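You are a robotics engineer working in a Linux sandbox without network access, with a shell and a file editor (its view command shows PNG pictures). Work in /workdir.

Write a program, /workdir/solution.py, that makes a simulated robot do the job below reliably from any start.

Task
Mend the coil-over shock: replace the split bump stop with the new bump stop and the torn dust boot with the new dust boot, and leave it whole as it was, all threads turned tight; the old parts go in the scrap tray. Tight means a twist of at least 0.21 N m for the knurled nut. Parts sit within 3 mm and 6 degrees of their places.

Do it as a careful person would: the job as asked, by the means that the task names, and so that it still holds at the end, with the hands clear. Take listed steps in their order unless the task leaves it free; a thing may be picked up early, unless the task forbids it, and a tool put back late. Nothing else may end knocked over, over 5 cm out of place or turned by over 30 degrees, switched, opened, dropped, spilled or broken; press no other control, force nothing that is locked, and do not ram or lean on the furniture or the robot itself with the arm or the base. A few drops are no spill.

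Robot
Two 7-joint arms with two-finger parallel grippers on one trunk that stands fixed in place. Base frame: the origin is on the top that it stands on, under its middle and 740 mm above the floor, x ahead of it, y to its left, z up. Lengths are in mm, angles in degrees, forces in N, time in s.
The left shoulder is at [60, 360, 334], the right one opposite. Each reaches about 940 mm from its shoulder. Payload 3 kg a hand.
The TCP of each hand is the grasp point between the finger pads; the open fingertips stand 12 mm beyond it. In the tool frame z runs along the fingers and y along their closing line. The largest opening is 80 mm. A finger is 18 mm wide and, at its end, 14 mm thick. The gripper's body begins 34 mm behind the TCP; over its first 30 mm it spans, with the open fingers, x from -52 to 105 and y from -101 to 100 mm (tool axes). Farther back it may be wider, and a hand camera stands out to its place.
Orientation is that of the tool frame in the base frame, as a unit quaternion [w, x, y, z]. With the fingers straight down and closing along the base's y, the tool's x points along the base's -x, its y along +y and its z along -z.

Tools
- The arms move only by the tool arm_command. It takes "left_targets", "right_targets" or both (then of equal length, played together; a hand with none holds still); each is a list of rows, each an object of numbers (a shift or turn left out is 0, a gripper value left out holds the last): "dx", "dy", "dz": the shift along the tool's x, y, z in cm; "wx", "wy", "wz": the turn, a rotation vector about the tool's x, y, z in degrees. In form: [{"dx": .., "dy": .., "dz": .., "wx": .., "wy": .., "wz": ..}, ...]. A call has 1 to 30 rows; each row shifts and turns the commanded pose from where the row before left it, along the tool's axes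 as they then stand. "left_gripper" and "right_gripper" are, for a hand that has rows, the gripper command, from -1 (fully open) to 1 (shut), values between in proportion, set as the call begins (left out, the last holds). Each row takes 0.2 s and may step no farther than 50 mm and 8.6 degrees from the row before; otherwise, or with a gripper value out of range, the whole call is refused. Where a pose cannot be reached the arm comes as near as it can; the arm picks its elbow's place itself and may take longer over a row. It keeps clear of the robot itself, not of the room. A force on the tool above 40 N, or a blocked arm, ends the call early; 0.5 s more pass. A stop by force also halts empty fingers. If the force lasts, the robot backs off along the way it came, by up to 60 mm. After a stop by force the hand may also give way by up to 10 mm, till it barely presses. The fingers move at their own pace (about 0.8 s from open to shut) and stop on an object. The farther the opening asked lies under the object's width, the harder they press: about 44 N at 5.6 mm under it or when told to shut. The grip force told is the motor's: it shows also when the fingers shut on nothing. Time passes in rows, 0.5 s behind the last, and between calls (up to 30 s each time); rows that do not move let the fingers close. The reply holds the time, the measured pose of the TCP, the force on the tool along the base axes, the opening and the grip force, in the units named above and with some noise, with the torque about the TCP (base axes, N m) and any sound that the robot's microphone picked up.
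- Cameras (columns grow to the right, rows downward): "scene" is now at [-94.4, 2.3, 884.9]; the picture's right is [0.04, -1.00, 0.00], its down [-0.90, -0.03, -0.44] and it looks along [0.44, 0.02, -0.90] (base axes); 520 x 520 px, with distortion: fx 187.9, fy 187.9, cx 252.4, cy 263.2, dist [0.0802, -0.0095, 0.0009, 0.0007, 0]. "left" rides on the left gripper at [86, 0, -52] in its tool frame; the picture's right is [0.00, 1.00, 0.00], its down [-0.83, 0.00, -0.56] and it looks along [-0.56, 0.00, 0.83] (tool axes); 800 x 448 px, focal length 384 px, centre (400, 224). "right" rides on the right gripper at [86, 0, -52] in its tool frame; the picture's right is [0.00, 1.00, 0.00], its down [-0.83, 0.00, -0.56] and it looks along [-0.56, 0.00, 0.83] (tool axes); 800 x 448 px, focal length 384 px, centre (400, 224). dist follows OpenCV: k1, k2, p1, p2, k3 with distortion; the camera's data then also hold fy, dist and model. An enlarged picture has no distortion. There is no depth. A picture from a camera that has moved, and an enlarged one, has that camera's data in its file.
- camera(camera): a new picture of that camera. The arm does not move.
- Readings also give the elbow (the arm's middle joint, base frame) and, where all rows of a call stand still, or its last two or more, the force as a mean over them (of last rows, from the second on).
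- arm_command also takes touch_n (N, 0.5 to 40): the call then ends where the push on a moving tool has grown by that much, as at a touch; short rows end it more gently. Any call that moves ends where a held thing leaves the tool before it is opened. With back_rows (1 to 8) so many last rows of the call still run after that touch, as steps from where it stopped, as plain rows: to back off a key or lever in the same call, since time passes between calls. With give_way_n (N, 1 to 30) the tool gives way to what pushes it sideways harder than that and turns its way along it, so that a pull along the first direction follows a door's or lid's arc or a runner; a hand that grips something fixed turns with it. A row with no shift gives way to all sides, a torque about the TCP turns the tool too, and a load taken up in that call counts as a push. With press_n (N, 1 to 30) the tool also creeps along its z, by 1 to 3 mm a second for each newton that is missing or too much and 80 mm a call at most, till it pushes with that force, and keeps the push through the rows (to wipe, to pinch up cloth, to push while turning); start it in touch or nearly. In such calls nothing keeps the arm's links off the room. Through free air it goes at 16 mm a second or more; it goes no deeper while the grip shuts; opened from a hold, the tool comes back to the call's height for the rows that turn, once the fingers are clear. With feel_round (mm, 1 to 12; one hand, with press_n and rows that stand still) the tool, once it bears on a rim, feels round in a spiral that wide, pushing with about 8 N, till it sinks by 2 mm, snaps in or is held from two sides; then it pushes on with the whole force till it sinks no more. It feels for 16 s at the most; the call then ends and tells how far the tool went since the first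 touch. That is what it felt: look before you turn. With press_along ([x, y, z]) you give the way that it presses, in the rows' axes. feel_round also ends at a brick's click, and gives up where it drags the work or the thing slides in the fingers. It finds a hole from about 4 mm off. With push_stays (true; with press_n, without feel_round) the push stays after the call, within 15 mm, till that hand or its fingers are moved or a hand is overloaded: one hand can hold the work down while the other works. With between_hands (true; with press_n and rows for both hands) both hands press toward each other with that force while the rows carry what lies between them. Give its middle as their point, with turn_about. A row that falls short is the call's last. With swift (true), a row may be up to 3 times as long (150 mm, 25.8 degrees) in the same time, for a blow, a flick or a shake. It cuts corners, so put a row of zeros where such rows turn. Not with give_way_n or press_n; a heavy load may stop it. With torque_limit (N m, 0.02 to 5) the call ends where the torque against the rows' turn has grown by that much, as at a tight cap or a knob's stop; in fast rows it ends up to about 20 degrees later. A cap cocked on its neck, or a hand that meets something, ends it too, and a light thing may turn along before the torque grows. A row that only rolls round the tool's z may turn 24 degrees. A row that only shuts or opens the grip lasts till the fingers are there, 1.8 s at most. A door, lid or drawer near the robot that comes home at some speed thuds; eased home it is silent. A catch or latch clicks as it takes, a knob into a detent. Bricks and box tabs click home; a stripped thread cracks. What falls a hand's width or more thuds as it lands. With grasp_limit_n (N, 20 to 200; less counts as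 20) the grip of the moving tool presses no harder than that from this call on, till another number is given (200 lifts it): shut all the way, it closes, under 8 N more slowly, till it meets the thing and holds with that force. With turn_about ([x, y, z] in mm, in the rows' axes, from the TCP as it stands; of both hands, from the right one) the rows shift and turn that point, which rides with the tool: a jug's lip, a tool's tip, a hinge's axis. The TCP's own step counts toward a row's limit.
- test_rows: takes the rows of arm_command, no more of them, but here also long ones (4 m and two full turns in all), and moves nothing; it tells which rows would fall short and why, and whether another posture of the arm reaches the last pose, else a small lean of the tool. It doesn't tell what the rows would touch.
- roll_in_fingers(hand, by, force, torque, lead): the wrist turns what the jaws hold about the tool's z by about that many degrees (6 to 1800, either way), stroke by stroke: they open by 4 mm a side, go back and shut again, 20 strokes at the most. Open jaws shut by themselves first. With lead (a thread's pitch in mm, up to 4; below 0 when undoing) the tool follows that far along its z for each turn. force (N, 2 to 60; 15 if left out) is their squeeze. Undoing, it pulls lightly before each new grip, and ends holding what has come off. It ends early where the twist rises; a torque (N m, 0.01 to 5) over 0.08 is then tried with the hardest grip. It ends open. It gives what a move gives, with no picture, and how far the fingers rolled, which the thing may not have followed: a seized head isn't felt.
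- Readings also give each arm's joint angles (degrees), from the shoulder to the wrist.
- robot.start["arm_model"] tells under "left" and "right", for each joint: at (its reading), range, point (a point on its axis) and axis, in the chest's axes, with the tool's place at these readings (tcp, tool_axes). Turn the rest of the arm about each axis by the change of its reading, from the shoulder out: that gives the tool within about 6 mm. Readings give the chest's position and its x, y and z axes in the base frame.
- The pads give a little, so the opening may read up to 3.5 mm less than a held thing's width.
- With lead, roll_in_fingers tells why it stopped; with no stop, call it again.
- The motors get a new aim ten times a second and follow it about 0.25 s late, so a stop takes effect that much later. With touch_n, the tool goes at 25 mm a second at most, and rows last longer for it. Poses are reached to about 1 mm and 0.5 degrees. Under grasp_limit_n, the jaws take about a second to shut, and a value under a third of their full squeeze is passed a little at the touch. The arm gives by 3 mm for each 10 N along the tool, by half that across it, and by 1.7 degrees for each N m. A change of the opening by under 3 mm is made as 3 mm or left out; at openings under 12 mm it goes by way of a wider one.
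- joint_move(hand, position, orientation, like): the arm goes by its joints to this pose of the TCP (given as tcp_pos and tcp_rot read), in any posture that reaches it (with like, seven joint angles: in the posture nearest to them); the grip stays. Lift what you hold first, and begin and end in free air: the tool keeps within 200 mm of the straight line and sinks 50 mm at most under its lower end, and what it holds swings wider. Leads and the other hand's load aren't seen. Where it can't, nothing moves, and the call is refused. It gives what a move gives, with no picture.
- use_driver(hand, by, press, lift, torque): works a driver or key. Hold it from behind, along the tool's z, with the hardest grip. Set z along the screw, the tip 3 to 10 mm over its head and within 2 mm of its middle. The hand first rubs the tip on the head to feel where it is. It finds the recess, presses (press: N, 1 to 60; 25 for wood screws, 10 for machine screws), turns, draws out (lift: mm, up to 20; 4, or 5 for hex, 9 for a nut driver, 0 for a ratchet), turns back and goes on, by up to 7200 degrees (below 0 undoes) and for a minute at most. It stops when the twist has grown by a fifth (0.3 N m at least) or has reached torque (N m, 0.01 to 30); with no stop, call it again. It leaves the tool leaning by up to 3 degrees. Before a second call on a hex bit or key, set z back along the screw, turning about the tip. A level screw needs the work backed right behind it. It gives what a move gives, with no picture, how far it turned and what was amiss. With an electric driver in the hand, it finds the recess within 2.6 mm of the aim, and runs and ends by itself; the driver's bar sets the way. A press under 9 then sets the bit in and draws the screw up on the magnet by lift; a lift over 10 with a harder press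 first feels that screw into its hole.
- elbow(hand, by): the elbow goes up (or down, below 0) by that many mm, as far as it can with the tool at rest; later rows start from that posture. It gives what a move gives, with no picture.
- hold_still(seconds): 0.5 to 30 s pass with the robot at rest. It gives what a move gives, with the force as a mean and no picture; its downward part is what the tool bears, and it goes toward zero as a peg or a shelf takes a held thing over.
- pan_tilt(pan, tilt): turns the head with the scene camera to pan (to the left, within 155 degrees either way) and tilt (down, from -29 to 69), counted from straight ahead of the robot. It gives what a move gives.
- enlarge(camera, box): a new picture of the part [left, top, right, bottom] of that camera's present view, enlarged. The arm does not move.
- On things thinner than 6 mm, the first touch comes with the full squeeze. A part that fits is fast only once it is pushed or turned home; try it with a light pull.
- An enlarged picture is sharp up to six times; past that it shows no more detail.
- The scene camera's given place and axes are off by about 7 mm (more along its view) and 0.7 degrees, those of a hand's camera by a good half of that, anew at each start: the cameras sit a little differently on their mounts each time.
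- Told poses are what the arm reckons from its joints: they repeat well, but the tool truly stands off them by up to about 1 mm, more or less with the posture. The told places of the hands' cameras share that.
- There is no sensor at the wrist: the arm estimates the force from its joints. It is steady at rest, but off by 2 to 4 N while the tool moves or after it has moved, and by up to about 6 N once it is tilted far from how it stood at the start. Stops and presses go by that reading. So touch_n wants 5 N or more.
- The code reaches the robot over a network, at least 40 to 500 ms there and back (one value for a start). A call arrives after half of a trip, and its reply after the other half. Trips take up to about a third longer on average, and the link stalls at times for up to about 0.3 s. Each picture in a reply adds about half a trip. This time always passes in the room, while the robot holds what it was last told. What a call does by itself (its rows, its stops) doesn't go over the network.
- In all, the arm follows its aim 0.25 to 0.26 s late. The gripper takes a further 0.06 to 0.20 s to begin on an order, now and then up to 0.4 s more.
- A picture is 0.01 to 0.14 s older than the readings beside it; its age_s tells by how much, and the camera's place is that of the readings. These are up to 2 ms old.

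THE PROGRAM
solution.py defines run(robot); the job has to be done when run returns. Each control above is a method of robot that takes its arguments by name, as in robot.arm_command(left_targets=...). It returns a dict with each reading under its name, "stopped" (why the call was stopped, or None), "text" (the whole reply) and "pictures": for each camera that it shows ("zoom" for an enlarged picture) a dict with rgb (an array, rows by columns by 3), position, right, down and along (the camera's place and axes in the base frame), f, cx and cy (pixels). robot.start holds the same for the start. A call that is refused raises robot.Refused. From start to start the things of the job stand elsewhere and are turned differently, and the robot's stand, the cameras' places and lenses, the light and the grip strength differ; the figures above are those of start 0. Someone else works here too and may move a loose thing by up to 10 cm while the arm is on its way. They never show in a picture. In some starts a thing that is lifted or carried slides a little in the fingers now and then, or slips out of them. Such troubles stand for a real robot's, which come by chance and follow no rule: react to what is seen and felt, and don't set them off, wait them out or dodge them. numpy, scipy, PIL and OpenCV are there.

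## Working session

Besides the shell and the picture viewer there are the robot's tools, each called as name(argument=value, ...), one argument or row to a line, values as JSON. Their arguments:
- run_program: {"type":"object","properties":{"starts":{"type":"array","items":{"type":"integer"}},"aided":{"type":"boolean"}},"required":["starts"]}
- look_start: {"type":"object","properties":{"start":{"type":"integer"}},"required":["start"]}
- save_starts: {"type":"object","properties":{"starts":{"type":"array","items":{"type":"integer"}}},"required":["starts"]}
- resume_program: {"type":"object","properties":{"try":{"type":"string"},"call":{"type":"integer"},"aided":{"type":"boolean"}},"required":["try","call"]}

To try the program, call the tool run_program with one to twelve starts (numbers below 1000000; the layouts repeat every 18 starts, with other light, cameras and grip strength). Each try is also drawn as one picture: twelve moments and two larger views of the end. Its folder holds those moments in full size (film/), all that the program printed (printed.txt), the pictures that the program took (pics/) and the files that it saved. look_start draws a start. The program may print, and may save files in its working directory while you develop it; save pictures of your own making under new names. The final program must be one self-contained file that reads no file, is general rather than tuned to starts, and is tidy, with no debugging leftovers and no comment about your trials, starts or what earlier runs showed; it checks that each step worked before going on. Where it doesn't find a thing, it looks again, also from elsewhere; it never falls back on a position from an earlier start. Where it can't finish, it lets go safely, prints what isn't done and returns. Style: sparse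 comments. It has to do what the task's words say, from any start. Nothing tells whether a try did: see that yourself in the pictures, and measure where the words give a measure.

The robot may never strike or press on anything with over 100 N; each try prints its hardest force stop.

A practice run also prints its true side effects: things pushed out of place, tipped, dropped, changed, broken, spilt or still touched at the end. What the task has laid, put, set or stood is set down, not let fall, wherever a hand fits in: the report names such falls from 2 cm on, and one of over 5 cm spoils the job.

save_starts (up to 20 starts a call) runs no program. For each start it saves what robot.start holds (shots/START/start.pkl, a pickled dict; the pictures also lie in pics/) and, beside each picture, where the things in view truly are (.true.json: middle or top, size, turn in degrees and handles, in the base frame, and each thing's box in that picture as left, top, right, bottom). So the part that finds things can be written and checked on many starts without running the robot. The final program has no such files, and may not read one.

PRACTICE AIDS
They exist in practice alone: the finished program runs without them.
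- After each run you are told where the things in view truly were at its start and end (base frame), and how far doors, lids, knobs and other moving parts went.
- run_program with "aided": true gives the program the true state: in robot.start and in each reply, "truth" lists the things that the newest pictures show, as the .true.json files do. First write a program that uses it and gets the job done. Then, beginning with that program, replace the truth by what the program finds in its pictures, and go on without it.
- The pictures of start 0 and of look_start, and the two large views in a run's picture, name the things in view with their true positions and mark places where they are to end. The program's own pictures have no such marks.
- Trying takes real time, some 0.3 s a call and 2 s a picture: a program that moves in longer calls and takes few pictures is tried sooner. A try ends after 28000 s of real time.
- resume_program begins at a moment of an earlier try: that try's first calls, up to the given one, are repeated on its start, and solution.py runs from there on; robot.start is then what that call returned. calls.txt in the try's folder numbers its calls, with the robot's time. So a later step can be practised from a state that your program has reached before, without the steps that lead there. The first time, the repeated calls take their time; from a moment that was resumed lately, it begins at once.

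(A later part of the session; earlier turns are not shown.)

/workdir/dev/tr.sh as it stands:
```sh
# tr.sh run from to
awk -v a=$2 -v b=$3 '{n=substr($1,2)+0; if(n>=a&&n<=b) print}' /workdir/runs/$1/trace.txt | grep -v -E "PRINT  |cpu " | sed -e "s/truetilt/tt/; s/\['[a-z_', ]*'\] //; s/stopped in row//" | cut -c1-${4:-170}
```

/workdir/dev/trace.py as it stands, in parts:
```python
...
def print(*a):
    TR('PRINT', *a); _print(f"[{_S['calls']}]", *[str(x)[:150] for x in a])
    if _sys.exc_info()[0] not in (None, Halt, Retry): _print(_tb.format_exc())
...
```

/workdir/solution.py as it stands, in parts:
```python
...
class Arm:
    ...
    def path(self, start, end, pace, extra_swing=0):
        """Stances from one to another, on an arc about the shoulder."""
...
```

```bash
cd /workdir && sed -n 1260,1650p solution.py
```

```text
                self.hands.back_off()
                if self.hands.held:
                    self.set_aside(self.hands.held)
                return self.hands.park()
            except Exception as trouble:
                print("While letting go:", trouble)

    # Looking for parts

    def find(self, part):
        hands, bench = self.hands, self.bench
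        if length(self.arm.tcp[:2] - bench.shock.foot[:2]) > 40 and bench.see_loose(hands.look(), part):
            return
        if not (self.inspect(part) or bench.see_loose(hands.look(), part)):
            hands.park()
            bench.scan([part])
            self.sweep(part)

    def inspect(self, part):
        """Looks for a part on the shock, from a second side if need be."""
        hands, bench, arm = self.hands, self.bench, self.arm
        headings = arm.headings(bench.shock.foot)
        for cost in 0, 30 * (np.abs(headings - arm.heading) < 70):
            hands.travel(hands.best(arm, stances(bench.rod(228), headings, 0), arm.width, bench.blocks(), cost, 15).stance)
            if bench.see_on_rod(hands.look(), part):
                return True
        bench.places.pop(part, None)
        return False

    def sweep(self, part):
        """Searches the bench with the hand cameras, unless the part has been found."""
        hands, bench = self.hands, self.bench
        for x, y in (110, 0), (0, -330), (0, 330), (-90, 0), (160, -330), (160, 330), (-110, -480), (-110, 480):
            if part in bench.places:
                return
            tcp = bench.rod(330) + (x, y, 0)
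            option = max((hands.best(arm, stances(tcp, arm.headings(tcp), 25), 80, bench.blocks()) for arm in hands.arms), key=first)
            if option.room > 15:
                hands.use(option.arm)
                self.arm.grip(80)
                hands.travel(option.stance)
                bench.see_loose(hands.look(), part)
        if part not in bench.places:
            raise Halt(f"could not find the {part.name}")

    # Fetching

    def take_off(self, part):
        hands, bench = self.hands, self.bench
        arm = self.tray_arm if part in OLD_PARTS else self.arm
        hands.use(arm)
        arm.grip(part.opening)
        if not self.inspect(part):
            raise Retry("it is not on the shock")
        if part is NUT:
            self.unscrew()
        else:
            foot = bench.rod(part.seat if bench.seated(part) else bench.height(part))
            bench.places[part] = Pose(foot, bench.places[part].frame)
            wanted = stances(foot + UP * part.grip, arm.headings(foot, 5), part.lean)
            option = hands.best(arm, wanted, part.opening, bench.blocks(shock=False))
            hands.travel(option.raised(ROD_TIP + 35))
            self.close_on(part, option)
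        if part is SPRING:
            self.shake_off_boot()
        hands.lift(ROD_TIP + 15 + part.grip)
        hands.check_hold()

    def shake_off_boot(self):
        """The boot clings to the spring: wiggles the spring on its way up till the boot is seen to stay behind."""
        hands, bench, start = self.hands, self.bench, self.arm.aim
        boot = OLD_BOOT if bench.height(OLD_BOOT) else NEW_BOOT
        hands.lift(start[2] + 7)
        for wiggle in 2, 2.5, 3:
            for x, y in (1, 0), (-1, 0), (0, 1), (0, -1), (0, 0):
                self.arm.move(start + (wiggle * x, wiggle * y, 7))
            hands.lift(start[2] + 95)
            hands.check_hold()
            if bench.see_on_rod(hands.look(), boot) and bench.height(boot) < boot.seat + 50 or wiggle == 3:
                return
            hands.lower(start + 7 * UP, 3)

    def close_on(self, part, option):
        self.hands.go(option.raised(part.top(self.bench.places[part]) + 20))
        if not self.hands.lower(option.stance, 2.5):
            self.arm.balked.append(option.stance)
            raise Retry("the fingers met something")
        self.hands.grasp(part)

    def pick_up(self, part):
        """Comes down on a loose part in two steps, with a look after each."""
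        hands, bench = self.hands, self.bench
        looks = 0
        for _ in range(10):
            option = self.choose_grip(part, bench.places[part])
            if option.room < 0:
                raise Halt(f"cannot get at the {part.name}")
            change = np.abs(option.stance - self.arm.stance)
            if option.arm is not self.arm or length(change[:2]) > 6 or change[3] > 12 or (looks > 1 and change[4] > 12):
                looks = 0
            hands.use(option.arm)
            if abs(self.arm.width - option.opening) > 3:
                self.arm.grip(option.opening)
            if looks == 0:
                hands.travel(option.watching(215))
            elif looks == 1:
                hands.travel(np.r_[self.arm.stance[:4], option.stance[4]])
                hands.go(option.raised(part.top(bench.places[part]) + 40))
            else:
                self.close_on(part, option)
                hands.lift(self.arm.aim[2] + 25)
                return hands.check_hold()
            view, looks = hands.look(), looks + 1
            if bench.in_view(view, part) and not bench.see_loose(view, part):
                bench.false_leads.append(part.middle(bench.places[part]))
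                raise Retry("it is not where it was")
            bench.refresh(view, part)
        raise Retry("it does not stay in one place")

    def choose_grip(self, part, pose):
        """The grip in which a loose part goes onto the shock if there is room for it, else one to stand it elsewhere."""
        hands, blocks, options = self.hands, self.bench.blocks(part), []
        for arm in hands.arms if pose.tilt < 10 else ():
            headings = arm.headings(pose.foot, 5)
            back = wrap(headings - hands.turned.get(part, 0) - arm.headings(self.bench.shock.foot).mean())
            cost = 8 * (np.abs(back) > 110) * (part in (CAP, SPRING))
            options.append(hands.best(arm, stances(pose.point(part.grip), headings, part.lean), part.opening, blocks, cost))
        if not options or max(options, key=first).room < 9:
            options += [option for arm in hands.arms for option in self.other_grips(arm, part, pose, blocks)]
        return max(options, key=lambda option: option.score - 12 * (part in OLD_PARTS and option.arm is not self.tray_arm))

    def other_grips(self, arm, part, pose, blocks):
        """Grips across a part's axis, also with the very fingertips, rated by how near to upright the hand can then turn it."""
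        headings = arm.headings(pose.foot, 5)
        across = np.abs(attitude(headings, 0)[:, :, 1] @ pose.axis)
        headings, leans = headings[across < 0.2][::2 - (across.max() > 0.4)], np.arange(-40, 66, 7)
        heights = [part.waist] if part.height < 40 else [part.waist, part.height / 2, part.height - part.waist]
        tcps = np.array([pose.point(height) for height in heights])
        wanted = stances(tcps[:, None, None], headings[:, None], leans).reshape(-1, 5)
        lowest = self.bench.floor(part.middle(pose)) + 2 + np.array([depth(jaw_points(0), lean) for lean in wanted[:, 4]])
        lowest = np.maximum(lowest, [depth(PALM, lean) + 4 for lean in wanted[:, 4]])
        rise = np.maximum(lowest - wanted[:, 2], 0)
        wanted[:, 2] += rise
        tools = attitude(wanted[:, 3], wanted[:, 4])
        axis, skin = pose.axis @ tools, (part.skin(pose) - wanted[:, None, :3]) @ tools
        still_tilted = np.maximum(np.abs(part.upright_lean(axis) - 15) - 40, 0)
        usable = ((skin[..., 2].min(1) > -33) | (np.abs(skin[..., 0]).min(1) > 20)) & (rise < 13)
        detour = (still_tilted / 4 + 15 * (still_tilted > part.tipping - 8)) * (part not in OLD_PARTS)
        cost = 8 + detour + rise / 2 + 30 * np.abs(axis[:, 1])
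        short = np.c_[tools[:, :2, 2], np.zeros((len(tools), 3))]
        for opening, back in (part.opening, 0), (part.tight_opening, 0), (part.tight_opening, 9):
            extra = (part.opening - opening) / 2 + 2 * back
            yield self.hands.best(arm, (wanted - back * short)[usable], opening, blocks, cost[usable] + extra, 20)

    # Setting down

    def stands_aside(self, part):
        pose = self.bench.places[part]
        return not self.bench.height(part) and pose.tilt < 12

    def scrapped(self, part):
        """A part that has fallen into the tray is laid down again, unless the fingers cannot get at it."""
        pose = self.bench.places[part]
        return self.bench.in_tray(part.middle(pose)) and (part in self.laid or self.choose_grip(part, pose).room < 2)

    def set_aside(self, part):
        self.set_down(part, lambda: self.choose_spot(part))

    def scrap(self, part):
        self.set_down(part, lambda: self.choose_tray_spot(part), tray=True)

    def landing(self, part, spot, leans, blocks, enough, cost=0):
        """The best stance for setting the held part down on a spot, as near to upright as may be."""
        hands, upright = self.hands, self.hands.upright_lean()
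        headings, wanted, costs = self.arm.headings(spot), [], []
        for lean in leans:
            height, tilt, tools = hands.landing_height(lean), abs(lean - upright), attitude(headings, lean)
            wanted.append(stances(spot + UP * height - tools @ part.middle(hands.hold) * (1, 1, 0), headings, lean))
            # A part that is laid flat can be stood up next if its top points to the arm's outer side.
            awkward = np.abs(wrap(bearing(tools @ hands.hold.axis) - headings[8])) * (part not in OLD_PARTS)
            unsteady = np.where(tilt < part.tipping, tilt, 88 + 2 * abs(tilt - 90) + awkward / 2)
            costs.append(cost + unsteady / 4 + (height - depth(part.skin(hands.hold), lean)) / 2)
        return hands.best(self.arm, np.vstack(wanted), part.tight_opening, blocks, np.concatenate(costs), enough)

    def free_spots(self, part):
        """Spots near the shock, the best first, that are clear of all things and of the way to the parts still needed."""
        bench = self.bench
        spots = lattice(15, 220, 400, 0) + at(bench.shock.foot, 0)
        reach = length(spots[:, :2] - self.arm.shoulder)
        spots = spots[(spots[:, 0] > 140) & (reach > 300) & (reach < 700) & ~bench.in_tray(spots)]
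        free = np.min([block.distance(spots) for block in bench.blocks() + ROBOT_BLOCKS], 0) - part.radius
        for other, pose in bench.places.items():
            if other not in OLD_PARTS and not bench.height(other):
                stance = self.choose_grip(other, pose).stance
                points = stance[:3] + np.vstack([*finger_points(66), PALM]) @ attitude(*stance[3:]).T
                low = points[points[:, 2] < part.height + 20]
                free = np.minimum(free, length(spots[:, None, :2] - low[:, :2]).min(1, initial=999) - part.radius + 50)
        scores = np.minimum(free, 80) - length(spots - bench.shock.foot) / 12 - 100 * ~bench.bare(spots)
        return spots[np.argsort(-scores)[:180:6]]

    def choose_spot(self, part):
        """A landing with room to take the part up again: upright if this grip allows, else flat on its side."""
        hands, blocks, spots, upright = self.hands, self.bench.blocks(), self.free_spots(part), self.hands.upright_lean()
        standing = [lean for lean in np.unique(np.clip(upright, (-50, -35, -22), (70, 58, 48)))
                    if abs(lean - upright) < part.tipping and hands.landing_height(lean) - depth(part.skin(hands.hold), lean) < 14]
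        lying = np.unique(np.clip(upright - 90 * np.sign(upright), (-35, -18), (57, 45)))
        options = []
        for leans, handicap in (standing, 0), (lying, 1):
            for spot in spots if len(leans) else ():
                option, headings = self.landing(part, spot, leans, blocks, 30), self.arm.headings(spot)
                again = stances(spot + UP * part.grip, headings, part.lean)
                if leans is lying:
                    top = bearing(attitude(*option.stance[3:]) @ hands.hold.axis)
                    again = stances(spot + UP * 30, headings[np.argsort(np.abs(wrap(headings - top)))[:1]], 55)
                room = hands.best(self.arm, again, part.opening, blocks, loaded=False).room
                options.append((min(option.room, max(room, 1)) / (1 + 4 * handicap), option))
                if min(option.room, room) > 25:
                    break
            if options and max(options, key=first)[0] > 6:
                break
        return max(options, key=first)[1]

    def choose_tray_spot(self, part):
        """The boot goes into the corner that leaves this arm most room for the bump stop."""
        tray, blocks, options = self.bench.tray, self.bench.blocks(), []
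        leans = np.clip(self.hands.upright_lean(), -30, 50) * np.array([1, 0.7, 0.4, 0])
        aside = circle(np.radians(self.arm.headings(tray.foot)[6]))[0]
        for offset in lattice(1 if part is OLD_BOOT else 0.5, 1, 1, 0) * (70 - part.radius, 60 - part.radius, 0):
            gain = (length(offset) / 10 + aside @ tray.frame @ offset / 4) * (part is OLD_BOOT)
            options.append(self.landing(part, tray.outward(offset + 4 * UP), leans, blocks, 12, -gain))
        return max(options, key=first)

    def set_down(self, part, choose, tray=False):
        hands, bench, arm = self.hands, self.bench, self.arm
        option = choose()
        for _ in range(4):
            if option.room < 0:
                raise Halt(f"there is no room to set the {part.name} down")
            hands.travel(option.watching(option.stance[2] + 110))
            hands.check_hold()
            view = hands.look()
            bench.refresh(view)
            if tray and not bench.see_tray(view):
                self.review_tray()
            elif (hands.best(arm, option.stance[None], option.opening, bench.blocks()).room > 0.6 * min(option.room, 25)
                  and bench.in_tray(option.stance[:3]) == tray):
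                break
            option = choose()
        else:
            raise Retry("the place for it keeps changing")
        floor, lean = bench.floor(option.stance[:3]), option.stance[4]
        hands.travel(option.raised(arm.aim[2]))
        hands.go(option.raised(floor + hands.landing_height(lean) + 22))
        hands.check_hold()
        height = hands.landing_height(lean)
        press = min(6, height - depth(finger_points(80), lean) - 2, height - depth(PALM, lean) - 6)
        if not hands.lower(option.raised(floor + height - press), press + (17 if tray else 9)):
            arm.balked.append(option.stance)
            raise Retry("something is in the way")
        if abs(lean - hands.upright_lean()) > part.tipping and not tray:
            arm.balked.append(option.stance)  # the same grip again would lead nowhere
        hands.release(option.opening)
        self.laid.add(part)
        hands.go(option.raised(floor + part.size + 50))
        hands.travel(option.watching(arm.aim[2]))
        if not bench.see_loose(hands.look(), part):
            raise Retry("it is not where it was set down")

    # Fitting

    def over_rod(self, height, heading):
        """The stance that holds the part in line with the rod, its foot at this height."""
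        part, hold = self.hands.held, self.hands.hold
        return np.r_[self.bench.rod(height + part.height / 2) - attitude(heading, part.lean) @ part.middle(hold), heading, part.lean]

    def line_up(self, part, heading):
        """Brings the part just over the rod's tip; stands it aside for a new grip if it is not held well."""
        hands = self.hands
        for move, gap in (hands.travel, 25), (hands.go, 7), (hands.go, 5):
            if not hands.holds_well():
                self.set_aside(part)
                return False
            move(self.over_rod(ROD_TIP + gap, heading))
            if gap > 5:
                hands.check_hold()
        return True

    def put_on(self, part):
        hands, bench, arm = self.hands, self.bench, self.arm
        headings, as_it_was = arm.headings(bench.shock.foot, 5), -hands.turned[part]
        headings += (as_it_was - headings[0] + 2.5) % 5 - 2.5
        cost = 15 * (np.abs(wrap(headings - as_it_was)) > 1) * (part in (CAP, SPRING))
        wanted = stances(bench.rod(part.seat + part.grip), headings, part.lean)
        heading = hands.best(arm, wanted, part.opening, bench.blocks(shock=False), cost).stance[3]
        if not self.line_up(part, heading):
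            return
        goal = self.over_rod(part.seat, heading)[:3]
        for _ in range(6):
            if "left the tool" in arm.move(goal - 5 * UP, pace=2, touch_n=7):
                hands.check_hold()
            elif arm.tcp[2] - goal[2] > 3.5 and part is not NEW_BOOT:
                arm.feel_in(10)
                goal = at(arm.tcp, goal[2])
            if arm.tcp[2] - goal[2] < 3.5:
                hands.release(part.opening)
                hands.lift(ROD_TIP + 35)
                return self.inspect(part)
        raise Retry("it does not go down to its seat")

    # The nut

    def swing(self):
        """The lowest and the highest heading that the hand can take on the nut."""
        headings = self.arm.headings(self.bench.shock.foot)
        wanted = stances(self.bench.rod(NUT.seat + NUT.grip), headings, 0)
        usable = headings[clearance(self.arm, wanted, self.hands.points(50), self.bench.blocks(shock=False)) > 10]
        return usable.min(), usable.max()

    def round_nut(self, heading):
        """Opens, turns to a heading and sets the fingers round the nut again; returns the nut's height."""
        hands, bench, arm = self.hands, self.bench, self.arm
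        arm.grip(NUT.opening)
        hands.go(bench.rod(218))
        arm.roll(heading - arm.heading)
        if not bench.see_on_rod(hands.look(), NUT):
            raise Retry("it is not on the rod")
        if not hands.lower(bench.rod(max(bench.height(NUT), NUT.seat - 0.7) + NUT.grip), 2.5):
            raise Retry("the fingers met something")
        return bench.height(NUT)

    def unscrew(self):
        hands, bench, arm = self.hands, self.bench, self.arm
        low, high = self.swing()
        for _ in range(16):
            height = self.round_nut(low)
            arm.grip(0, grasp_limit_n=200 if height < NUT.seat + 1.5 else NUT.force)
            arm.roll(high - low, PITCH)
            if height > NUT.seat + 5 and arm.tug(3):
                bench.places[NUT] = Pose.upright(arm.tcp - UP * NUT.grip)
                return hands.take(NUT)
        raise Halt("the nut does not come off")

    def screw_on(self, _):
        """Starts the nut on its thread; if it will not catch in this grip, stands it aside for another."""
        hands, arm = self.hands, self.arm
        low, high = self.swing()
        for attempt in range(3):
            if not self.line_up(NUT, high):
                return
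            hands.lower(self.over_rod(ROD_TIP - 7, high), 9)
            if attempt:
                arm.feel_in(8)
            arm.roll(low - high, pace=20, press_n=4)
            if not arm.tug(6):
                hands.release(42)
                return self.tighten(low, high)
            hands.lift(ROD_TIP + 25 + NUT.grip)
            hands.check_hold()
        self.set_aside(NUT)

    def tighten(self, low, high):
        """Runs the nut down till it sinks no more, then turns on with the hardest grip till the fingers slip."""
        arm, height = self.arm, np.inf
        for _ in range(26):
            before, height = height, self.round_nut(high)
            if height > NUT.seat + 1.5 or height < before - 0.5:
                arm.grip(0, grasp_limit_n=20)
                arm.roll(low - high, PITCH, pace=20, torque_limit=0.3)
                continue
            arm.grip(0, grasp_limit_n=200)
            twists = []
            for _ in range(24):
                arm.roll(-3)
                twists.append(arm.twist)
            if np.mean(twists) > 0.14 and np.sort(twists)[-3:].mean() > 0.35:
                arm.grip(NUT.opening)
                self.hands.lift(ROD_TIP + 40)
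                self.tight = self.inspect(NUT) and self.bench.seated(NUT)
                return
            height = np.inf
        raise Halt("the nut does not come tight")


def run(robot):
    job = Job(robot)
    try:
        job.carry_out()
        print("Done: the shock has its new bump stop and dust boot, and the old ones are in the scrap tray.")
    except Exception as trouble:
        print(f"Stopped: {trouble}. Not done:", "; ".join(step[0] for step in job.steps))
        job.let_go()
```

View /workdir/runs/040_start100/film.png

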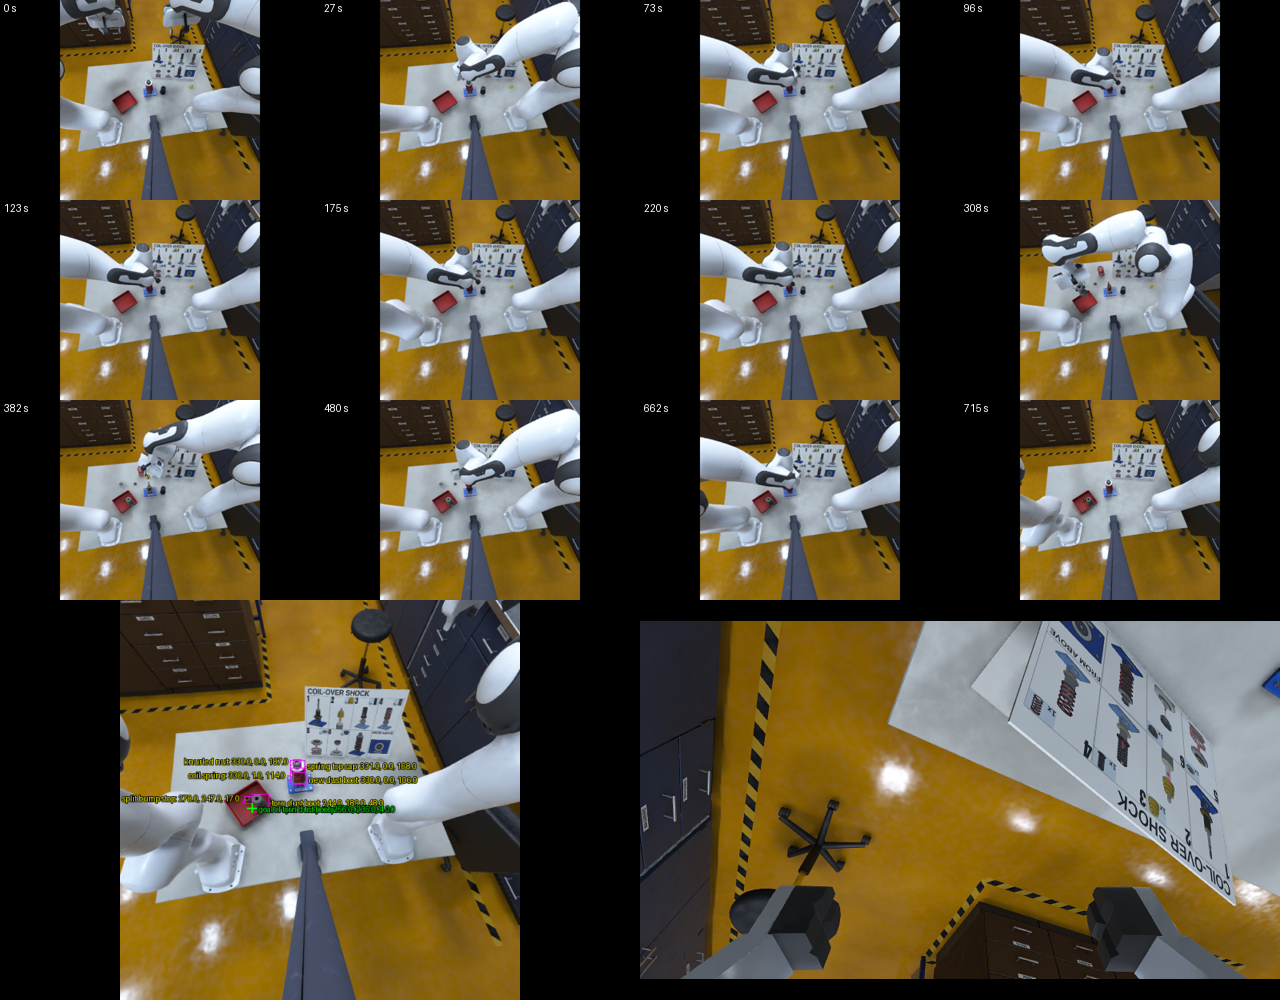

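```bash
cd /workdir && ls runs/040_start100 runs/040_start100/pics | head -30; tail -45 runs/040_start100/calls.txt | cut -c1-220; cat dev/trace.py; cat runs/040_start100/printed.txt
```

```text
runs/040_start100:
calls.txt
film
film.png
pics
printed.txt
solution.py

runs/040_start100/pics:
000_left.json
000_left.png
000_right.json
000_right.png
000_scene.json
000_scene.png
004_zoom.json
004_zoom.png
008_right.json
008_right.png
011_right.json
011_right.png
013_right.json
013_right.png
016_right.json
016_right.png
018_right.json
018_right.png
023_left.json
023_left.png
026_left.json
423 675.6 s arm_command
424 676.6 s arm_command
425 677.4 s arm_command
426 679.7 s arm_command
427 679.8 s camera
428 683.3 s arm_command
429 684.5 s arm_command
430 685.3 s arm_command
431 686.0 s arm_command
432 686.8 s arm_command
433 687.6 s arm_command
434 688.4 s arm_command
435 689.2 s arm_command
436 690.0 s arm_command
437 690.8 s arm_command
438 691.6 s arm_command
439 692.3 s arm_command
440 693.1 s arm_command
441 693.9 s arm_command
442 694.7 s arm_command
443 695.4 s arm_command
444 696.2 s arm_command
445 697.0 s arm_command
446 697.8 s arm_command
447 698.5 s arm_command
448 699.3 s arm_command
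449 700.1 s arm_command
450 700.8 s arm_command
451 701.6 s arm_command
452 702.4 s arm_command
453 703.1 s arm_command
454 704.3 s arm_command
455 706.4 s arm_command
456 707.2 s arm_command
457 707.3 s camera
458 711.5 s arm_command
459 712.6 s hold_still
460 713.4 s arm_command
461 713.4 s enlarge
462 714.4 s enlarge
463 714.5 s enlarge
464 714.6 s enlarge
465 714.8 s enlarge
466 714.9 s enlarge
467 715.1 s enlarge


import json as _json, time as _time, sys as _sys, traceback as _tb
_S = dict(calls=0, t=0, T={}, fresh=set(), job=None, cpu=_time.process_time())
def LOG(d):
    d['call'] = _S['calls']
    open('log.jsonl', 'a').write(_json.dumps(d, default=lambda o: np.asarray(o).tolist()) + '\n')
def TR(*a):
    open('trace.txt', 'a').write(f"[{_S['calls']} {_S['t']:.0f}s] " + ' '.join(str(np.round(x, 2).tolist()) if isinstance(x, (np.ndarray, float, np.floating)) else str(x) for x in a) + '\n')
def _stack():
    f, names = _sys._getframe(2), []
    while f:
        if f.f_code.co_name not in ('g', 'wrapped', '<lambda>', '<listcomp>', '<genexpr>') and 'self' in f.f_locals: names.append(f.f_code.co_name)
        f = f.f_back
    return '/'.join(n for n in names[::-1] if n not in ('carry_out', 'bring', 'look', 'hand_view', 'head_view', 'command'))
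class Spy:
    def __init__(s, robot):
        s._r = robot; s.start = {k: v for k, v in robot.start.items() if k != 'truth'}; s.Refused = robot.Refused
        _S['T'].update({t['name']: t for t in robot.start.get('truth') or []})
    def __getattr__(s, name):
        f = getattr(s._r, name)
        def g(**k):
            cpu = _time.process_time() - _S['cpu']
            if cpu > 4: TR('cpu', round(cpu, 1), _stack())
            t0 = _time.time(); r = f(**k); _S['calls'] += 1; _S['t'] = r.get('t', _S['t']); _S['cpu'] = _time.process_time()
            d = dict(kind='call', name=name, t=r.get('t'), real=round(_time.time() - t0, 2), args={a: (b if 'targets' not in a else len(b)) for a, b in k.items()}, stopped=r.get('stopped'), truth=r.get('truth'), where=_stack())
            for h in ('left', 'right'):
                for key in ('_tcp_pos', '_tcp_rot', '_contact_force', '_moment', '_width', '_gripper_force', '_joint angles'): d[h + key] = r.get(h + key)
            extra = [l for l in r['text'].split('\n') if not l.startswith(('left', 'right', 'chest', 'head', 't:'))]
            d['text'] = extra
            LOG(d)
            job = _S['job']
            if name in ('camera', 'enlarge'):
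                _S['T'].update({t['name']: t for t in r.get('truth') or []}); _S['fresh'] = {t['name'] for t in r.get('truth') or []}
                a = job.hands.arm; h = job.hands
                LOG(dict(kind='pic', tag=_stack(), side=k['camera'], tcp=a.tcp, tool=a.tool, width=a.width, lens=a.lens, truth=r.get('truth'),
                         step=job.steps[0][0] if job.steps else '', shock=job.bench.shock and [job.bench.shock.foot, job.bench.shock.frame], head_shift=job.bench.head_shift,
                         tray=job.bench.tray and [job.bench.tray.foot, job.bench.tray.frame], leaflet=job.bench.leaflet and [job.bench.leaflet.foot, job.bench.leaflet.frame],
                         places={p.name: [q.foot, q.frame] for p, q in job.bench.places.items()}, turned={p.name: v for p, v in h.turned.items()}, laid=[p.name for p in job.laid], held=h.held and [h.held.name, h.hold.foot, h.hold.frame]))
            if r.get('stopped'): TR('stop:', r['stopped'][:70], '|', _stack())
            for l in extra:
                if 'sound' in l or 'heard' in l: TR(l[:200]); print(f"   [{_S['calls']}]", l[:120])
            r.pop('truth', None)
            return r
        return g
def _err(part, pose):
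    t = _S['T'].get(part.name)
    if pose is None: return 'none'
    out = f"at {np.round(part.middle(pose), 1).tolist()} tilt {pose.tilt:.0f}"
    if t: out += f" err {np.round(part.middle(pose) - t['centre'], 1).tolist()} truetilt {t.get('tilt')}" + ('' if part.name in _S['fresh'] else ' (stale)')
    return out
def _wrap(cls, name, before=None, after=None):
    f = getattr(cls, name)
    def wrapped(self, *a, **k):
        if before: before(self, *a, **k)
        r = f(self, *a, **k)
        if after: after(self, r, *a, **k)
        return r
    setattr(cls, name, wrapped)
_wrap(Bench, 'keep', after=lambda s, r, part, score, pose, least=0.4: TR('  see', _stack().split('/')[-3:-1], part.name, float(score), 'OK' if r else 'NO', _err(part, pose)))
_wrap(Bench, 'survey', after=lambda s, r: TR('survey', s.shock.foot, float(s.shock.yaw), s.tray.foot, float(s.tray.yaw), s.leaflet.foot, float(s.leaflet.yaw)))
_wrap(Bench, 'calibrate', after=lambda s, r, arm, v: TR('calibrated', arm.side, arm.lens, s.shock.foot, _S['T'].get('knurled nut', {}).get('centre')))
_wrap(Bench, 'see_tray', after=lambda s, r, v, *a: TR('  tray', r, s.tray.foot, float(s.tray.yaw), _S['T'].get('w scrap', {}).get('top'), _S['T'].get('w scrap', {}).get('yaw')))
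_wrap(Hands, 'check_hold', after=lambda s, r, *a: TR('  hold', s.held.name, 'w', float(s.arm.width), s.held.middle(s.hold), 'lean', float(s.upright_lean()), _err(s.held, s.hold.moved(s.arm.tcp, s.arm.tool))))
_wrap(Hands, 'use', before=lambda s, arm: arm is s.arm or TR('use', arm.side))
_wrap(Job, 'bring', before=lambda s, *a: TR('=====', s.steps[0][0]))
for _n in 'choose_grip', 'choose_spot', 'choose_tray_spot':
    _wrap(Job, _n, after=lambda s, r, part, *a, _n=_n: TR('  ' + _n, part.name, r.arm.side, r.stance, 'room', float(r.room), 'open', r.opening))
for _n in 'take_off', 'pick_up', 'put_on', 'set_down', 'find', 'inspect', 'sweep', 'unscrew', 'screw_on', 'tighten', 'let_go':
    _wrap(Job, _n, before=lambda s, *a, _n=_n, **k: TR(_n, getattr(a[0], 'name', a) if a else ''))
_wrap(Job, '__init__', after=lambda s, r, robot: _S.update(job=s))
_run, _print = run, print
def print(*a):
    TR('PRINT', *a); _print(f"[{_S['calls']}]", *[str(x)[:150] for x in a])
    if _sys.exc_info()[0] not in (None, Halt, Retry): _print(_tb.format_exc())
def run(robot):
    try:
        _run(Spy(robot))
    except Exception:
        print(_tb.format_exc())
    print('calls', _S['calls'], 'robot s', _S['t'], 'cpu s', round(_time.process_time()))
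Trying again to take off the coil spring: it slipped out of the fingers
Done: the shock has its new bump stop and dust boot, and the old ones are in the scrap tray.
```

```bash
cd /workdir && sh dev/tr.sh 039_start54 373 470 200 | head -130
```

```text
[373 709s]   see spring top cap 0.78 OK at [280.9, -50.7, 168.8] tilt 0 err [0.9, -0.7, -0.2] tt 0
[373 709s] ===== screw the knurled nut tight
[373 709s] pick_up knurled nut
[373 709s]   choose_grip knurled nut left [431.83, 38.94, 13.51, -10.83, 0.0] room 26.65 open 52
[376 714s]   see knurled nut 0.62 OK at [432.0, 38.6, 8.0] tilt 0 err [2.0, -1.4, 0.0] tt 0
[376 714s]   choose_grip knurled nut left [432.04, 38.61, 13.51, -10.85, 0.0] room 26.47 open 52
[378 716s]   see knurled nut 0.66 OK at [431.5, 38.8, 8.1] tilt 0 err [1.5, -1.2, 0.1] tt 0
[378 716s]   choose_grip knurled nut left [431.48, 38.75, 13.6, -10.88, 0.0] room 26.48 open 52
[382 723s]   hold knurled nut w 30.0 [0.23, -0.24, 4.55] lean 0.21 at [431.5, 38.6, 8.5] tilt 0 err [1.5, -1.4, 0.5] tt 0
[384 726s]   hold knurled nut w 30.0 [0.05, -0.27, 4.66] lean 0.34 at [431.5, 38.6, 33.4] tilt 0 err [1.5, -1.4, 0.4] tt 0
[384 726s] screw_on knurled nut
[387 730s]   hold knurled nut w 30.0 [0.11, -0.25, 4.58] lean 0.59 at [280.3, -52.1, 222.8] tilt 1 err [1.3, -1.1, -0.2] tt 0
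[389 732s]   hold knurled nut w 30.0 [-0.02, -0.22, 4.68] lean 0.53 at [281.6, -51.7, 204.7] tilt 1 err [1.6, -0.7, 0.7] tt 0
[391 735s] stop:  5 (left hand): the force on the tool changed by as much | screw_on/lower/move
[395 743s] tighten (np.float64(-251.75385256148573), np.float64(38.24614743851428))
[399 749s]   see knurled nut 0.71 OK at [280.7, -50.6, 195.6] tilt 0 err [0.7, -0.6, 0.6] tt 0
[406 765s]   see knurled nut 0.73 OK at [280.8, -50.5, 194.3] tilt 0 err [0.8, -0.5, 0.3] tt 0
[409 774s] stop:  10 (left hand): the torque grew by the amount asked; th | screw_on/tighten/roll
[413 779s]   see knurled nut 0.73 OK at [280.7, -50.5, 193.5] tilt 0 err [0.7, -0.5, 0.5] tt 0
[420 796s]   see knurled nut 0.75 OK at [280.9, -50.7, 192.3] tilt 0 err [0.9, -0.7, 0.3] tt 0
[427 812s]   see knurled nut 0.74 OK at [280.9, -50.7, 191.1] tilt 0 err [0.9, -0.7, 0.1] tt 0
[434 830s]   see knurled nut 0.74 OK at [280.7, -50.3, 190.2] tilt 0 err [0.7, -0.3, 0.2] tt 0
[441 849s]   see knurled nut 0.72 OK at [280.8, -50.5, 188.9] tilt 0 err [0.8, -0.5, 0.9] tt 0
[444 857s] stop:  6 (left hand): the torque grew by the amount asked; the | screw_on/tighten/roll
[448 861s]   see knurled nut 0.73 OK at [280.9, -50.7, 188.3] tilt 0 err [0.9, -0.7, 0.3] tt 0
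[455 878s]   see knurled nut 0.71 OK at [280.8, -50.6, 187.5] tilt 0 err [0.8, -0.6, 0.5] tt 0
[458 886s] stop:  3 (left hand): the torque grew by the amount asked; the | screw_on/tighten/roll
[462 889s]   see knurled nut 0.71 OK at [280.7, -50.4, 187.5] tilt 0 err [0.7, -0.4, 0.5] tt 0
```

```bash
cd /workdir && python3 - <<'P'
import json,glob,numpy as np
for run in sorted(glob.glob('runs/038_*')+glob.glob('runs/039_*')):
    L=[json.loads(l) for l in open(run+'/log.jsonl')]
    C=[d for d in L if d['kind']=='call']
    strokes=[];cur=[]
    for d in C:
        if d['where'].endswith('tighten/roll') and 'torque_limit' not in d['args']:
            side='left' if 'left_targets' in d['args'] else 'right'
            cur.append(d[side+'_moment'][2])
        elif cur: strokes.append(cur);cur=[]
    print(run,len(strokes),[(round(float(np.mean(s)),2),round(float(np.sort(s)[-3:].mean()),2)) for s in strokes])
    if run.endswith('54') or run.endswith('36'):
        for s in strokes: print('    ',s)
P
```

```text
runs/038_start36 1 [(0.18, 0.45)]
     [-0.21, 0.37, 0.49, 0.43, 0.36, 0.23, 0.22, 0.16, -0.06, 0.07, -0.01, 0.19, 0.44, 0.37, 0.13, 0.21, 0.1, 0.12, 0.04, -0.02, -0.02, 0.11, 0.3, 0.27]
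runs/038_start37 1 [(0.19, 0.44)]
runs/038_start38 2 [(0.08, 0.21), (0.46, 0.81)]
runs/038_start40 1 [(0.27, 0.56)]
runs/038_start42 1 [(0.24, 0.49)]
runs/038_start43 1 [(0.36, 0.63)]
runs/038_start45 1 [(0.14, 0.44)]
runs/038_start47 1 [(0.38, 0.74)]
runs/038_start49 2 [(0.02, 0.12), (0.28, 0.59)]
runs/038_start50 1 [(0.28, 0.45)]
runs/038_start51 1 [(0.18, 0.45)]
runs/038_start53 1 [(0.27, 0.59)]
runs/039_start54 8 [(0.1, 0.44), (0.1, 0.36), (0.06, 0.43), (0.11, 0.45), (0.1, 0.46), (0.08, 0.48), (0.11, 0.47), (0.15, 0.49)]
     [0.46, 0.45, 0.34, 0.24, 0.03, 0.0, -0.14, 0.06, 0.37, 0.42, 0.16, -0.05, -0.21, -0.13, -0.07, -0.11, -0.2, 0.06, 0.27, 0.27, 0.13, 0.11, -0.03, 0.02]
     [0.32, 0.16, 0.1, 0.08, -0.02, -0.02, -0.23, 0.0, 0.34, 0.41, 0.24, 0.16, 0.15, 0.22, 0.04, -0.11, -0.07, 0.0, 0.22, 0.28, 0.12, -0.01, 0.15, -0.02]
     [0.32, 0.19, 0.06, -0.1, 0.09, -0.08, -0.2, -0.29, 0.21, 0.54, 0.42, 0.32, 0.13, -0.29, -0.14, -0.1, -0.19, -0.19, 0.05, 0.3, 0.05, 0.12, 0.11, 0.06]
     [0.34, 0.18, 0.0, 0.03, -0.09, -0.14, -0.2, -0.27, 0.07, 0.46, 0.46, 0.41, 0.2, 0.09, 0.05, -0.04, -0.13, -0.24, -0.07, 0.42, 0.23, 0.33, 0.36, 0.1]
     [0.59, 0.33, 0.2, 0.12, -0.03, -0.12, -0.15, -0.22, -0.02, 0.26, 0.4, 0.4, 0.31, 0.09, -0.02, -0.02, -0.1, -0.28, -0.05, 0.18, 0.2, 0.15, 0.21, 0.04]
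     [0.51, 0.47, 0.47, 0.12, 0.13, -0.09, -0.04, -0.22, -0.41, 0.04, 0.22, 0.24, 0.08, 0.05, 0.12, -0.16, -0.11, -0.15, -0.17, 0.22, 0.26, 0.2, 0.26, -0.09]
     [0.48, 0.34, 0.19, 0.1, 0.07, -0.02, -0.07, -0.18, -0.3, 0.14, 0.53, 0.37, 0.11, 0.3, 0.16, -0.12, -0.07, -0.19, -0.33, -0.02, 0.4, 0.25, 0.21, 0.19]
     [0.52, 0.44, 0.32, 0.26, 0.19, 0.04, -0.13, -0.18, -0.22, 0.13, 0.45, 0.51, 0.26, 0.16, 0.08, -0.08, -0.01, -0.07, -0.19, 0.09, 0.3, 0.44, 0.27, 0.0]
runs/039_start56 0 []
runs/039_start57 1 [(0.26, 0.55)]
runs/039_start58 2 [(0.07, 0.22), (0.24, 0.53)]
runs/039_start59 1 [(0.25, 0.57)]
runs/039_start62 1 [(0.33, 0.66)]
runs/039_start63 1 [(0.25, 0.58)]
runs/039_start64 1 [(0.39, 0.71)]
runs/039_start66 1 [(0.31, 0.57)]
runs/039_start67 0 []
runs/039_start69 1 [(0.39, 0.61)]
runs/039_start70 1 [(0.24, 0.54)]
```

```bash
cd /workdir && grep -n "screw the knurled" runs/039_start69/trace.txt | head; n=$(grep "screw the knurled" runs/039_start69/trace.txt | head -1 | sed 's/^\[\([0-9]*\).*/\1/'); sh dev/tr.sh 039_start69 $n $((n+45)) 170; python3 - <<'P'
import json,glob,numpy as np
for run in sorted(glob.glob('runs/038_*')+glob.glob('runs/039_*')):
    L=[json.loads(l) for l in open(run+'/log.jsonl')]
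    C=[d for d in L if d['kind']=='call']
    out=[]
    for i,d in enumerate(C):
        if d['where'].endswith('tug') and not C[i-1]['where'].endswith('tug'):
            side='left' if 'left_targets' in d['args'] else 'right'
            p=C[i-1]
            out.append((d['where'].split('/')[-2][:3],round(d[side+'_tcp_pos'][2]-p[side+'_tcp_pos'][2],1),round(d[side+'_contact_force'][2]-p[side+'_contact_force'][2],1),round(d[side+'_contact_force'][2],1)))
    print(run[-11:],out)
P
```

```text
213:[360 564s] ===== screw the knurled nut tight
225:[378 589s] PRINT Trying again to screw the knurled nut tight: it slipped out of the fingers
226:[380 593s] ===== screw the knurled nut tight
249:[408 622s] PRINT Trying again to screw the knurled nut tight: it does not lift
251:[409 624s] ===== screw the knurled nut tight
255:[412 626s] PRINT Trying again to screw the knurled nut tight: it slipped out of the fingers
256:[414 632s] ===== screw the knurled nut tight
[360 564s]   see spring top cap 0.75 OK at [280.3, 0.4, 167.5] tilt 0 err [0.3, -0.6, -1.5] tt 0
[360 564s] ===== screw the knurled nut tight
[360 564s] pick_up knurled nut
[360 564s]   choose_grip knurled nut left [384.41, 130.16, 13.49, -25.32, 0.0] room 31.35 open 52
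[360 564s] use left
[366 575s]   see knurled nut 0.64 OK at [384.0, 135.4, 8.0] tilt 0 err [-1.0, 0.4, 0.0] tt 0
[366 575s]   choose_grip knurled nut left [384.03, 135.38, 13.52, -24.73, 0.0] room 32.0 open 52
[368 577s]   see knurled nut 0.72 OK at [383.7, 135.5, 8.0] tilt 0 err [-1.3, 0.5, -0.0] tt 0
[368 577s]   choose_grip knurled nut left [383.69, 135.47, 13.5, -24.75, 0.0] room 31.93 open 52
[372 583s]   hold knurled nut w 30.0 [0.21, -0.06, 4.68] lean 0.23 at [384.2, 135.9, 8.2] tilt 0 err [-0.8, -0.1, 0.2] tt 0
[374 584s]   hold knurled nut w 30.0 [0.03, -0.1, 4.77] lean 0.27 at [383.7, 135.2, 33.3] tilt 0 err [-0.3, 0.2, 0.3] tt 0
[374 584s] screw_on knurled nut
[374 584s] INJECT drop of knurled nut
[378 589s] PRINT Trying again to screw the knurled nut tight: it slipped out of the fingers
[380 593s] ===== screw the knurled nut tight
[380 593s] find knurled nut
[381 593s]   see knurled nut 0.66 OK at [383.9, 136.3, 8.0] tilt 0 err [-1.1, 0.3, 0.0] tt 0
[381 593s] pick_up knurled nut
[381 593s]   choose_grip knurled nut left [383.85, 136.27, 13.52, -24.64, 0.0] room 31.9 open 52
[383 594s]   see knurled nut 0.65 OK at [384.2, 136.0, 8.0] tilt 0 err [-0.8, 0.0, 0.0] tt 0
[383 594s]   choose_grip knurled nut left [384.17, 136.01, 13.52, -24.64, 0.0] room 31.97 open 52
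[385 596s]   see knurled nut 0.73 OK at [383.3, 136.0, 8.0] tilt 0 err [-1.7, 0.0, -0.0] tt 0
[385 596s]   choose_grip knurled nut left [383.27, 136.01, 13.5, -24.72, 0.0] room 31.83 open 52
[389 603s]   hold knurled nut w 29.7 [-0.5, -0.12, 4.97] lean 0.16 at [384.0, 134.5, 7.7] tilt 0 err [-0.0, -0.5, -0.3] tt 0
[391 604s]   hold knurled nut w 29.7 [-0.32, -0.13, 4.86] lean 0.18 at [383.5, 134.9, 33.2] tilt 0 err [-0.5, -0.1, 0.2] tt 0
[391 604s] screw_on knurled nut
[394 608s]   hold knurled nut w 29.7 [-0.27, -0.1, 4.79] lean 0.41 at [279.7, -0.5, 223.1] tilt 1 err [-0.3, 0.5, 0.1] tt 0
[396 609s]   hold knurled nut w 29.7 [-0.1, -0.08, 4.68] lean 0.53 at [279.1, 0.0, 204.8] tilt 0 err [-0.9, 0.0, 0.8] tt 0
[398 612s] stop:  6 (left hand): the force on the tool changed by as much | screw_on/lower/move
[401 618s] stop:  1 (left hand): the force on the tool changed by as much | screw_on/lift/move
[402 618s]   hold knurled nut w 29.1 [-0.27, 0.0, 12.58] lean 0.46 at [279.2, -0.2, 195.7] tilt 0 err [-0.8, -0.2, 0.7] tt 0
[403 619s] stop:  1 (left hand): the force on the tool changed by as much | screw_on/lift/move
[404 619s]   hold knurled nut w 29.1 [-0.55, -0.1, 13.98] lean -0.09 at [279.2, 0.7, 195.1] tilt 0 err [-0.8, 0.7, 0.1] tt 0
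[405 621s] stop:  1 (left hand): the force on the tool changed by as much | screw_on/lift/move
038_start36 [('uns', 0.0, -6.9, -7.1), ('uns', 0.1, -7.6, -6.4), ('uns', 3.3, 0.0, 1.4), ('scr', 0.1, -16.5, -14.2)]
038_start37 [('uns', 0.0, -7.6, -7.9), ('uns', 0.0, -7.7, -9.5), ('uns', 2.7, -0.2, -1.4), ('scr', 0.1, -15.0, -12.6)]
038_start38 [('uns', 0.0, -6.8, -5.8), ('uns', 0.0, -8.7, -8.1), ('uns', 3.0, -0.2, -1.6), ('scr', 0.1, -14.1, -11.5)]
038_start40 [('uns', 0.0, -7.7, -7.0), ('uns', 0.0, -8.1, -8.3), ('uns', 3.1, 0.5, 0.4), ('scr', 0.1, -12.0, -11.3)]
038_start42 [('uns', 0.0, -7.8, -7.3), ('uns', 0.2, -7.7, -8.1), ('uns', 0.0, -7.7, -7.8), ('uns', 3.2, -1.1, -1.4), ('scr', 0.0, -14.8, -11.5)]
038_start43 [('uns', 0.1, -8.3, -6.7), ('uns', 0.0, -7.9, -5.7), ('uns', 2.3, 0.1, -0.3), ('scr', 0.1, -13.9, -9.2)]
038_start45 [('uns', 0.0, -7.5, -8.0), ('uns', 0.1, -7.2, -6.9), ('uns', 3.5, -0.9, -2.4), ('scr', 0.1, -13.0, -9.7)]
038_start47 [('uns', 0.0, -9.0, -8.2), ('uns', 0.0, -8.0, -7.4), ('uns', 3.3, -2.2, -2.2), ('scr', 0.1, -13.1, -9.5)]
038_start49 [('uns', 0.0, -8.0, -7.7), ('uns', 0.0, -7.4, -7.4), ('uns', 3.3, -1.6, 0.0), ('scr', 1.4, -11.9, -8.5)]
038_start50 [('uns', 0.0, -7.6, -5.0), ('uns', 0.0, -8.5, -7.2), ('uns', 3.0, -1.5, -0.4), ('scr', 0.0, -14.8, -11.6)]
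038_start51 [('uns', 0.0, -7.8, -7.7), ('uns', 0.1, -8.6, -8.5), ('uns', 3.6, -1.8, -1.3), ('scr', 4.5, -4.0, -1.2), ('scr', 0.1, -12.5, -11.0)]
038_start53 [('uns', 0.0, -7.3, -7.2), ('uns', 0.1, -7.8, -7.0), ('uns', 0.0, -7.0, -6.6), ('uns', 3.1, 0.0, -0.9), ('scr', 0.3, -14.7, -10.6)]
039_start54 [('uns', 0.1, -7.2, -6.6), ('uns', 0.0, -7.5, -7.4), ('uns', 2.9, -1.1, -1.0), ('scr', 0.0, -14.1, -11.6)]
039_start56 [('uns', 0.0, -7.7, -7.0), ('uns', 0.0, -7.7, -8.6), ('uns', 3.2, 0.3, -0.2)]
039_start57 [('uns', 0.0, -6.4, -6.1), ('uns', 0.0, -8.1, -7.8), ('uns', 2.4, -1.0, -1.2), ('scr', 0.0, -12.1, -8.5)]
039_start58 [('uns', 0.0, -8.4, -7.4), ('uns', 0.0, -7.9, -6.9), ('uns', 2.9, -1.4, -1.7), ('scr', 0.1, -13.9, -11.1)]
039_start59 [('uns', 0.0, -6.7, -4.9), ('uns', 0.0, -7.7, -7.6), ('uns', 3.0, -0.1, 0.7), ('scr', 0.1, -11.9, -9.8)]
039_start62 [('uns', 0.0, -5.8, -5.2), ('uns', 0.1, -7.7, -7.0), ('uns', 3.8, -0.8, -0.4), ('scr', 0.1, -14.8, -10.9)]
039_start63 [('uns', 0.1, -6.8, -8.1), ('uns', 0.0, -7.5, -8.1), ('uns', 0.0, -8.9, -7.5), ('uns', 3.1, -0.2, -1.0), ('scr', 0.0, -13.9, -9.8)]
039_start64 [('uns', 0.0, -6.6, -7.3), ('uns', 0.0, -6.5, -8.0), ('uns', 2.8, -1.5, -3.4), ('scr', 0.8, -11.9, -8.6)]
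039_start66 [('uns', 0.0, -8.2, -7.4), ('uns', 0.0, -8.1, -7.4), ('uns', 3.1, -2.0, -3.1), ('scr', 0.1, -14.6, -14.3)]
039_start67 [('uns', 0.1, -8.1, -7.6), ('uns', 0.1, -7.8, -8.6), ('uns', 3.7, -0.5, -1.3)]
039_start69 [('uns', 0.0, -7.9, -6.6), ('uns', 0.0, -6.2, -7.0), ('uns', 2.6, 0.9, 0.3), ('scr', 2.0, -13.0, -10.3), ('uns', 3.1, -0.4, -0.5), ('scr', 0.0, -15.1, -12.6)]
039_start70 [('uns', 0.0, -6.7, -5.8), ('uns', 0.0, -5.5, -3.9), ('uns', 2.9, 0.1, 0.0), ('scr', 0.1, -13.1, -10.5)]
```

```bash
cd /workdir && python3 - <<'P'
import sys
sys.path.insert(0,'dev'); from ed import *
import glob,os
print([os.path.basename(f) for f in sorted(glob.glob('src/*.py'))])
print(open('dev/ed.py').read())
P
awk 'length>120' solution.py | wc -l; awk 'length>130 {print FNR": "length}' solution.py | tr '\n' ' '; python3 -m pyflakes solution.py 2>&1 | head
```

```text
['a_head.py', 'b_arm.py', 'c_plan.py', 'd_parts.py', 'd_z_models.py', 'e_view.py', 'f_bench.py', 'g_hands.py', 'h_job.py']
def sub(f,a,b):
    f='/workdir/src/'+f; s=open(f).read(); assert s.count(a)==1,(f,a,s.count(a)); open(f,'w').write(s.replace(a,b))
def between(f,a,b,new):
    f='/workdir/src/'+f; s=open(f).read(); i=s.index(a); j=s.index(b,i+1) if b else len(s); open(f,'w').write(s[:i]+new+s[j:])

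20
614: 133 1083: 132 1296: 133 1464: 131 1533: 133 
python3.13: No module named pyflakes
```

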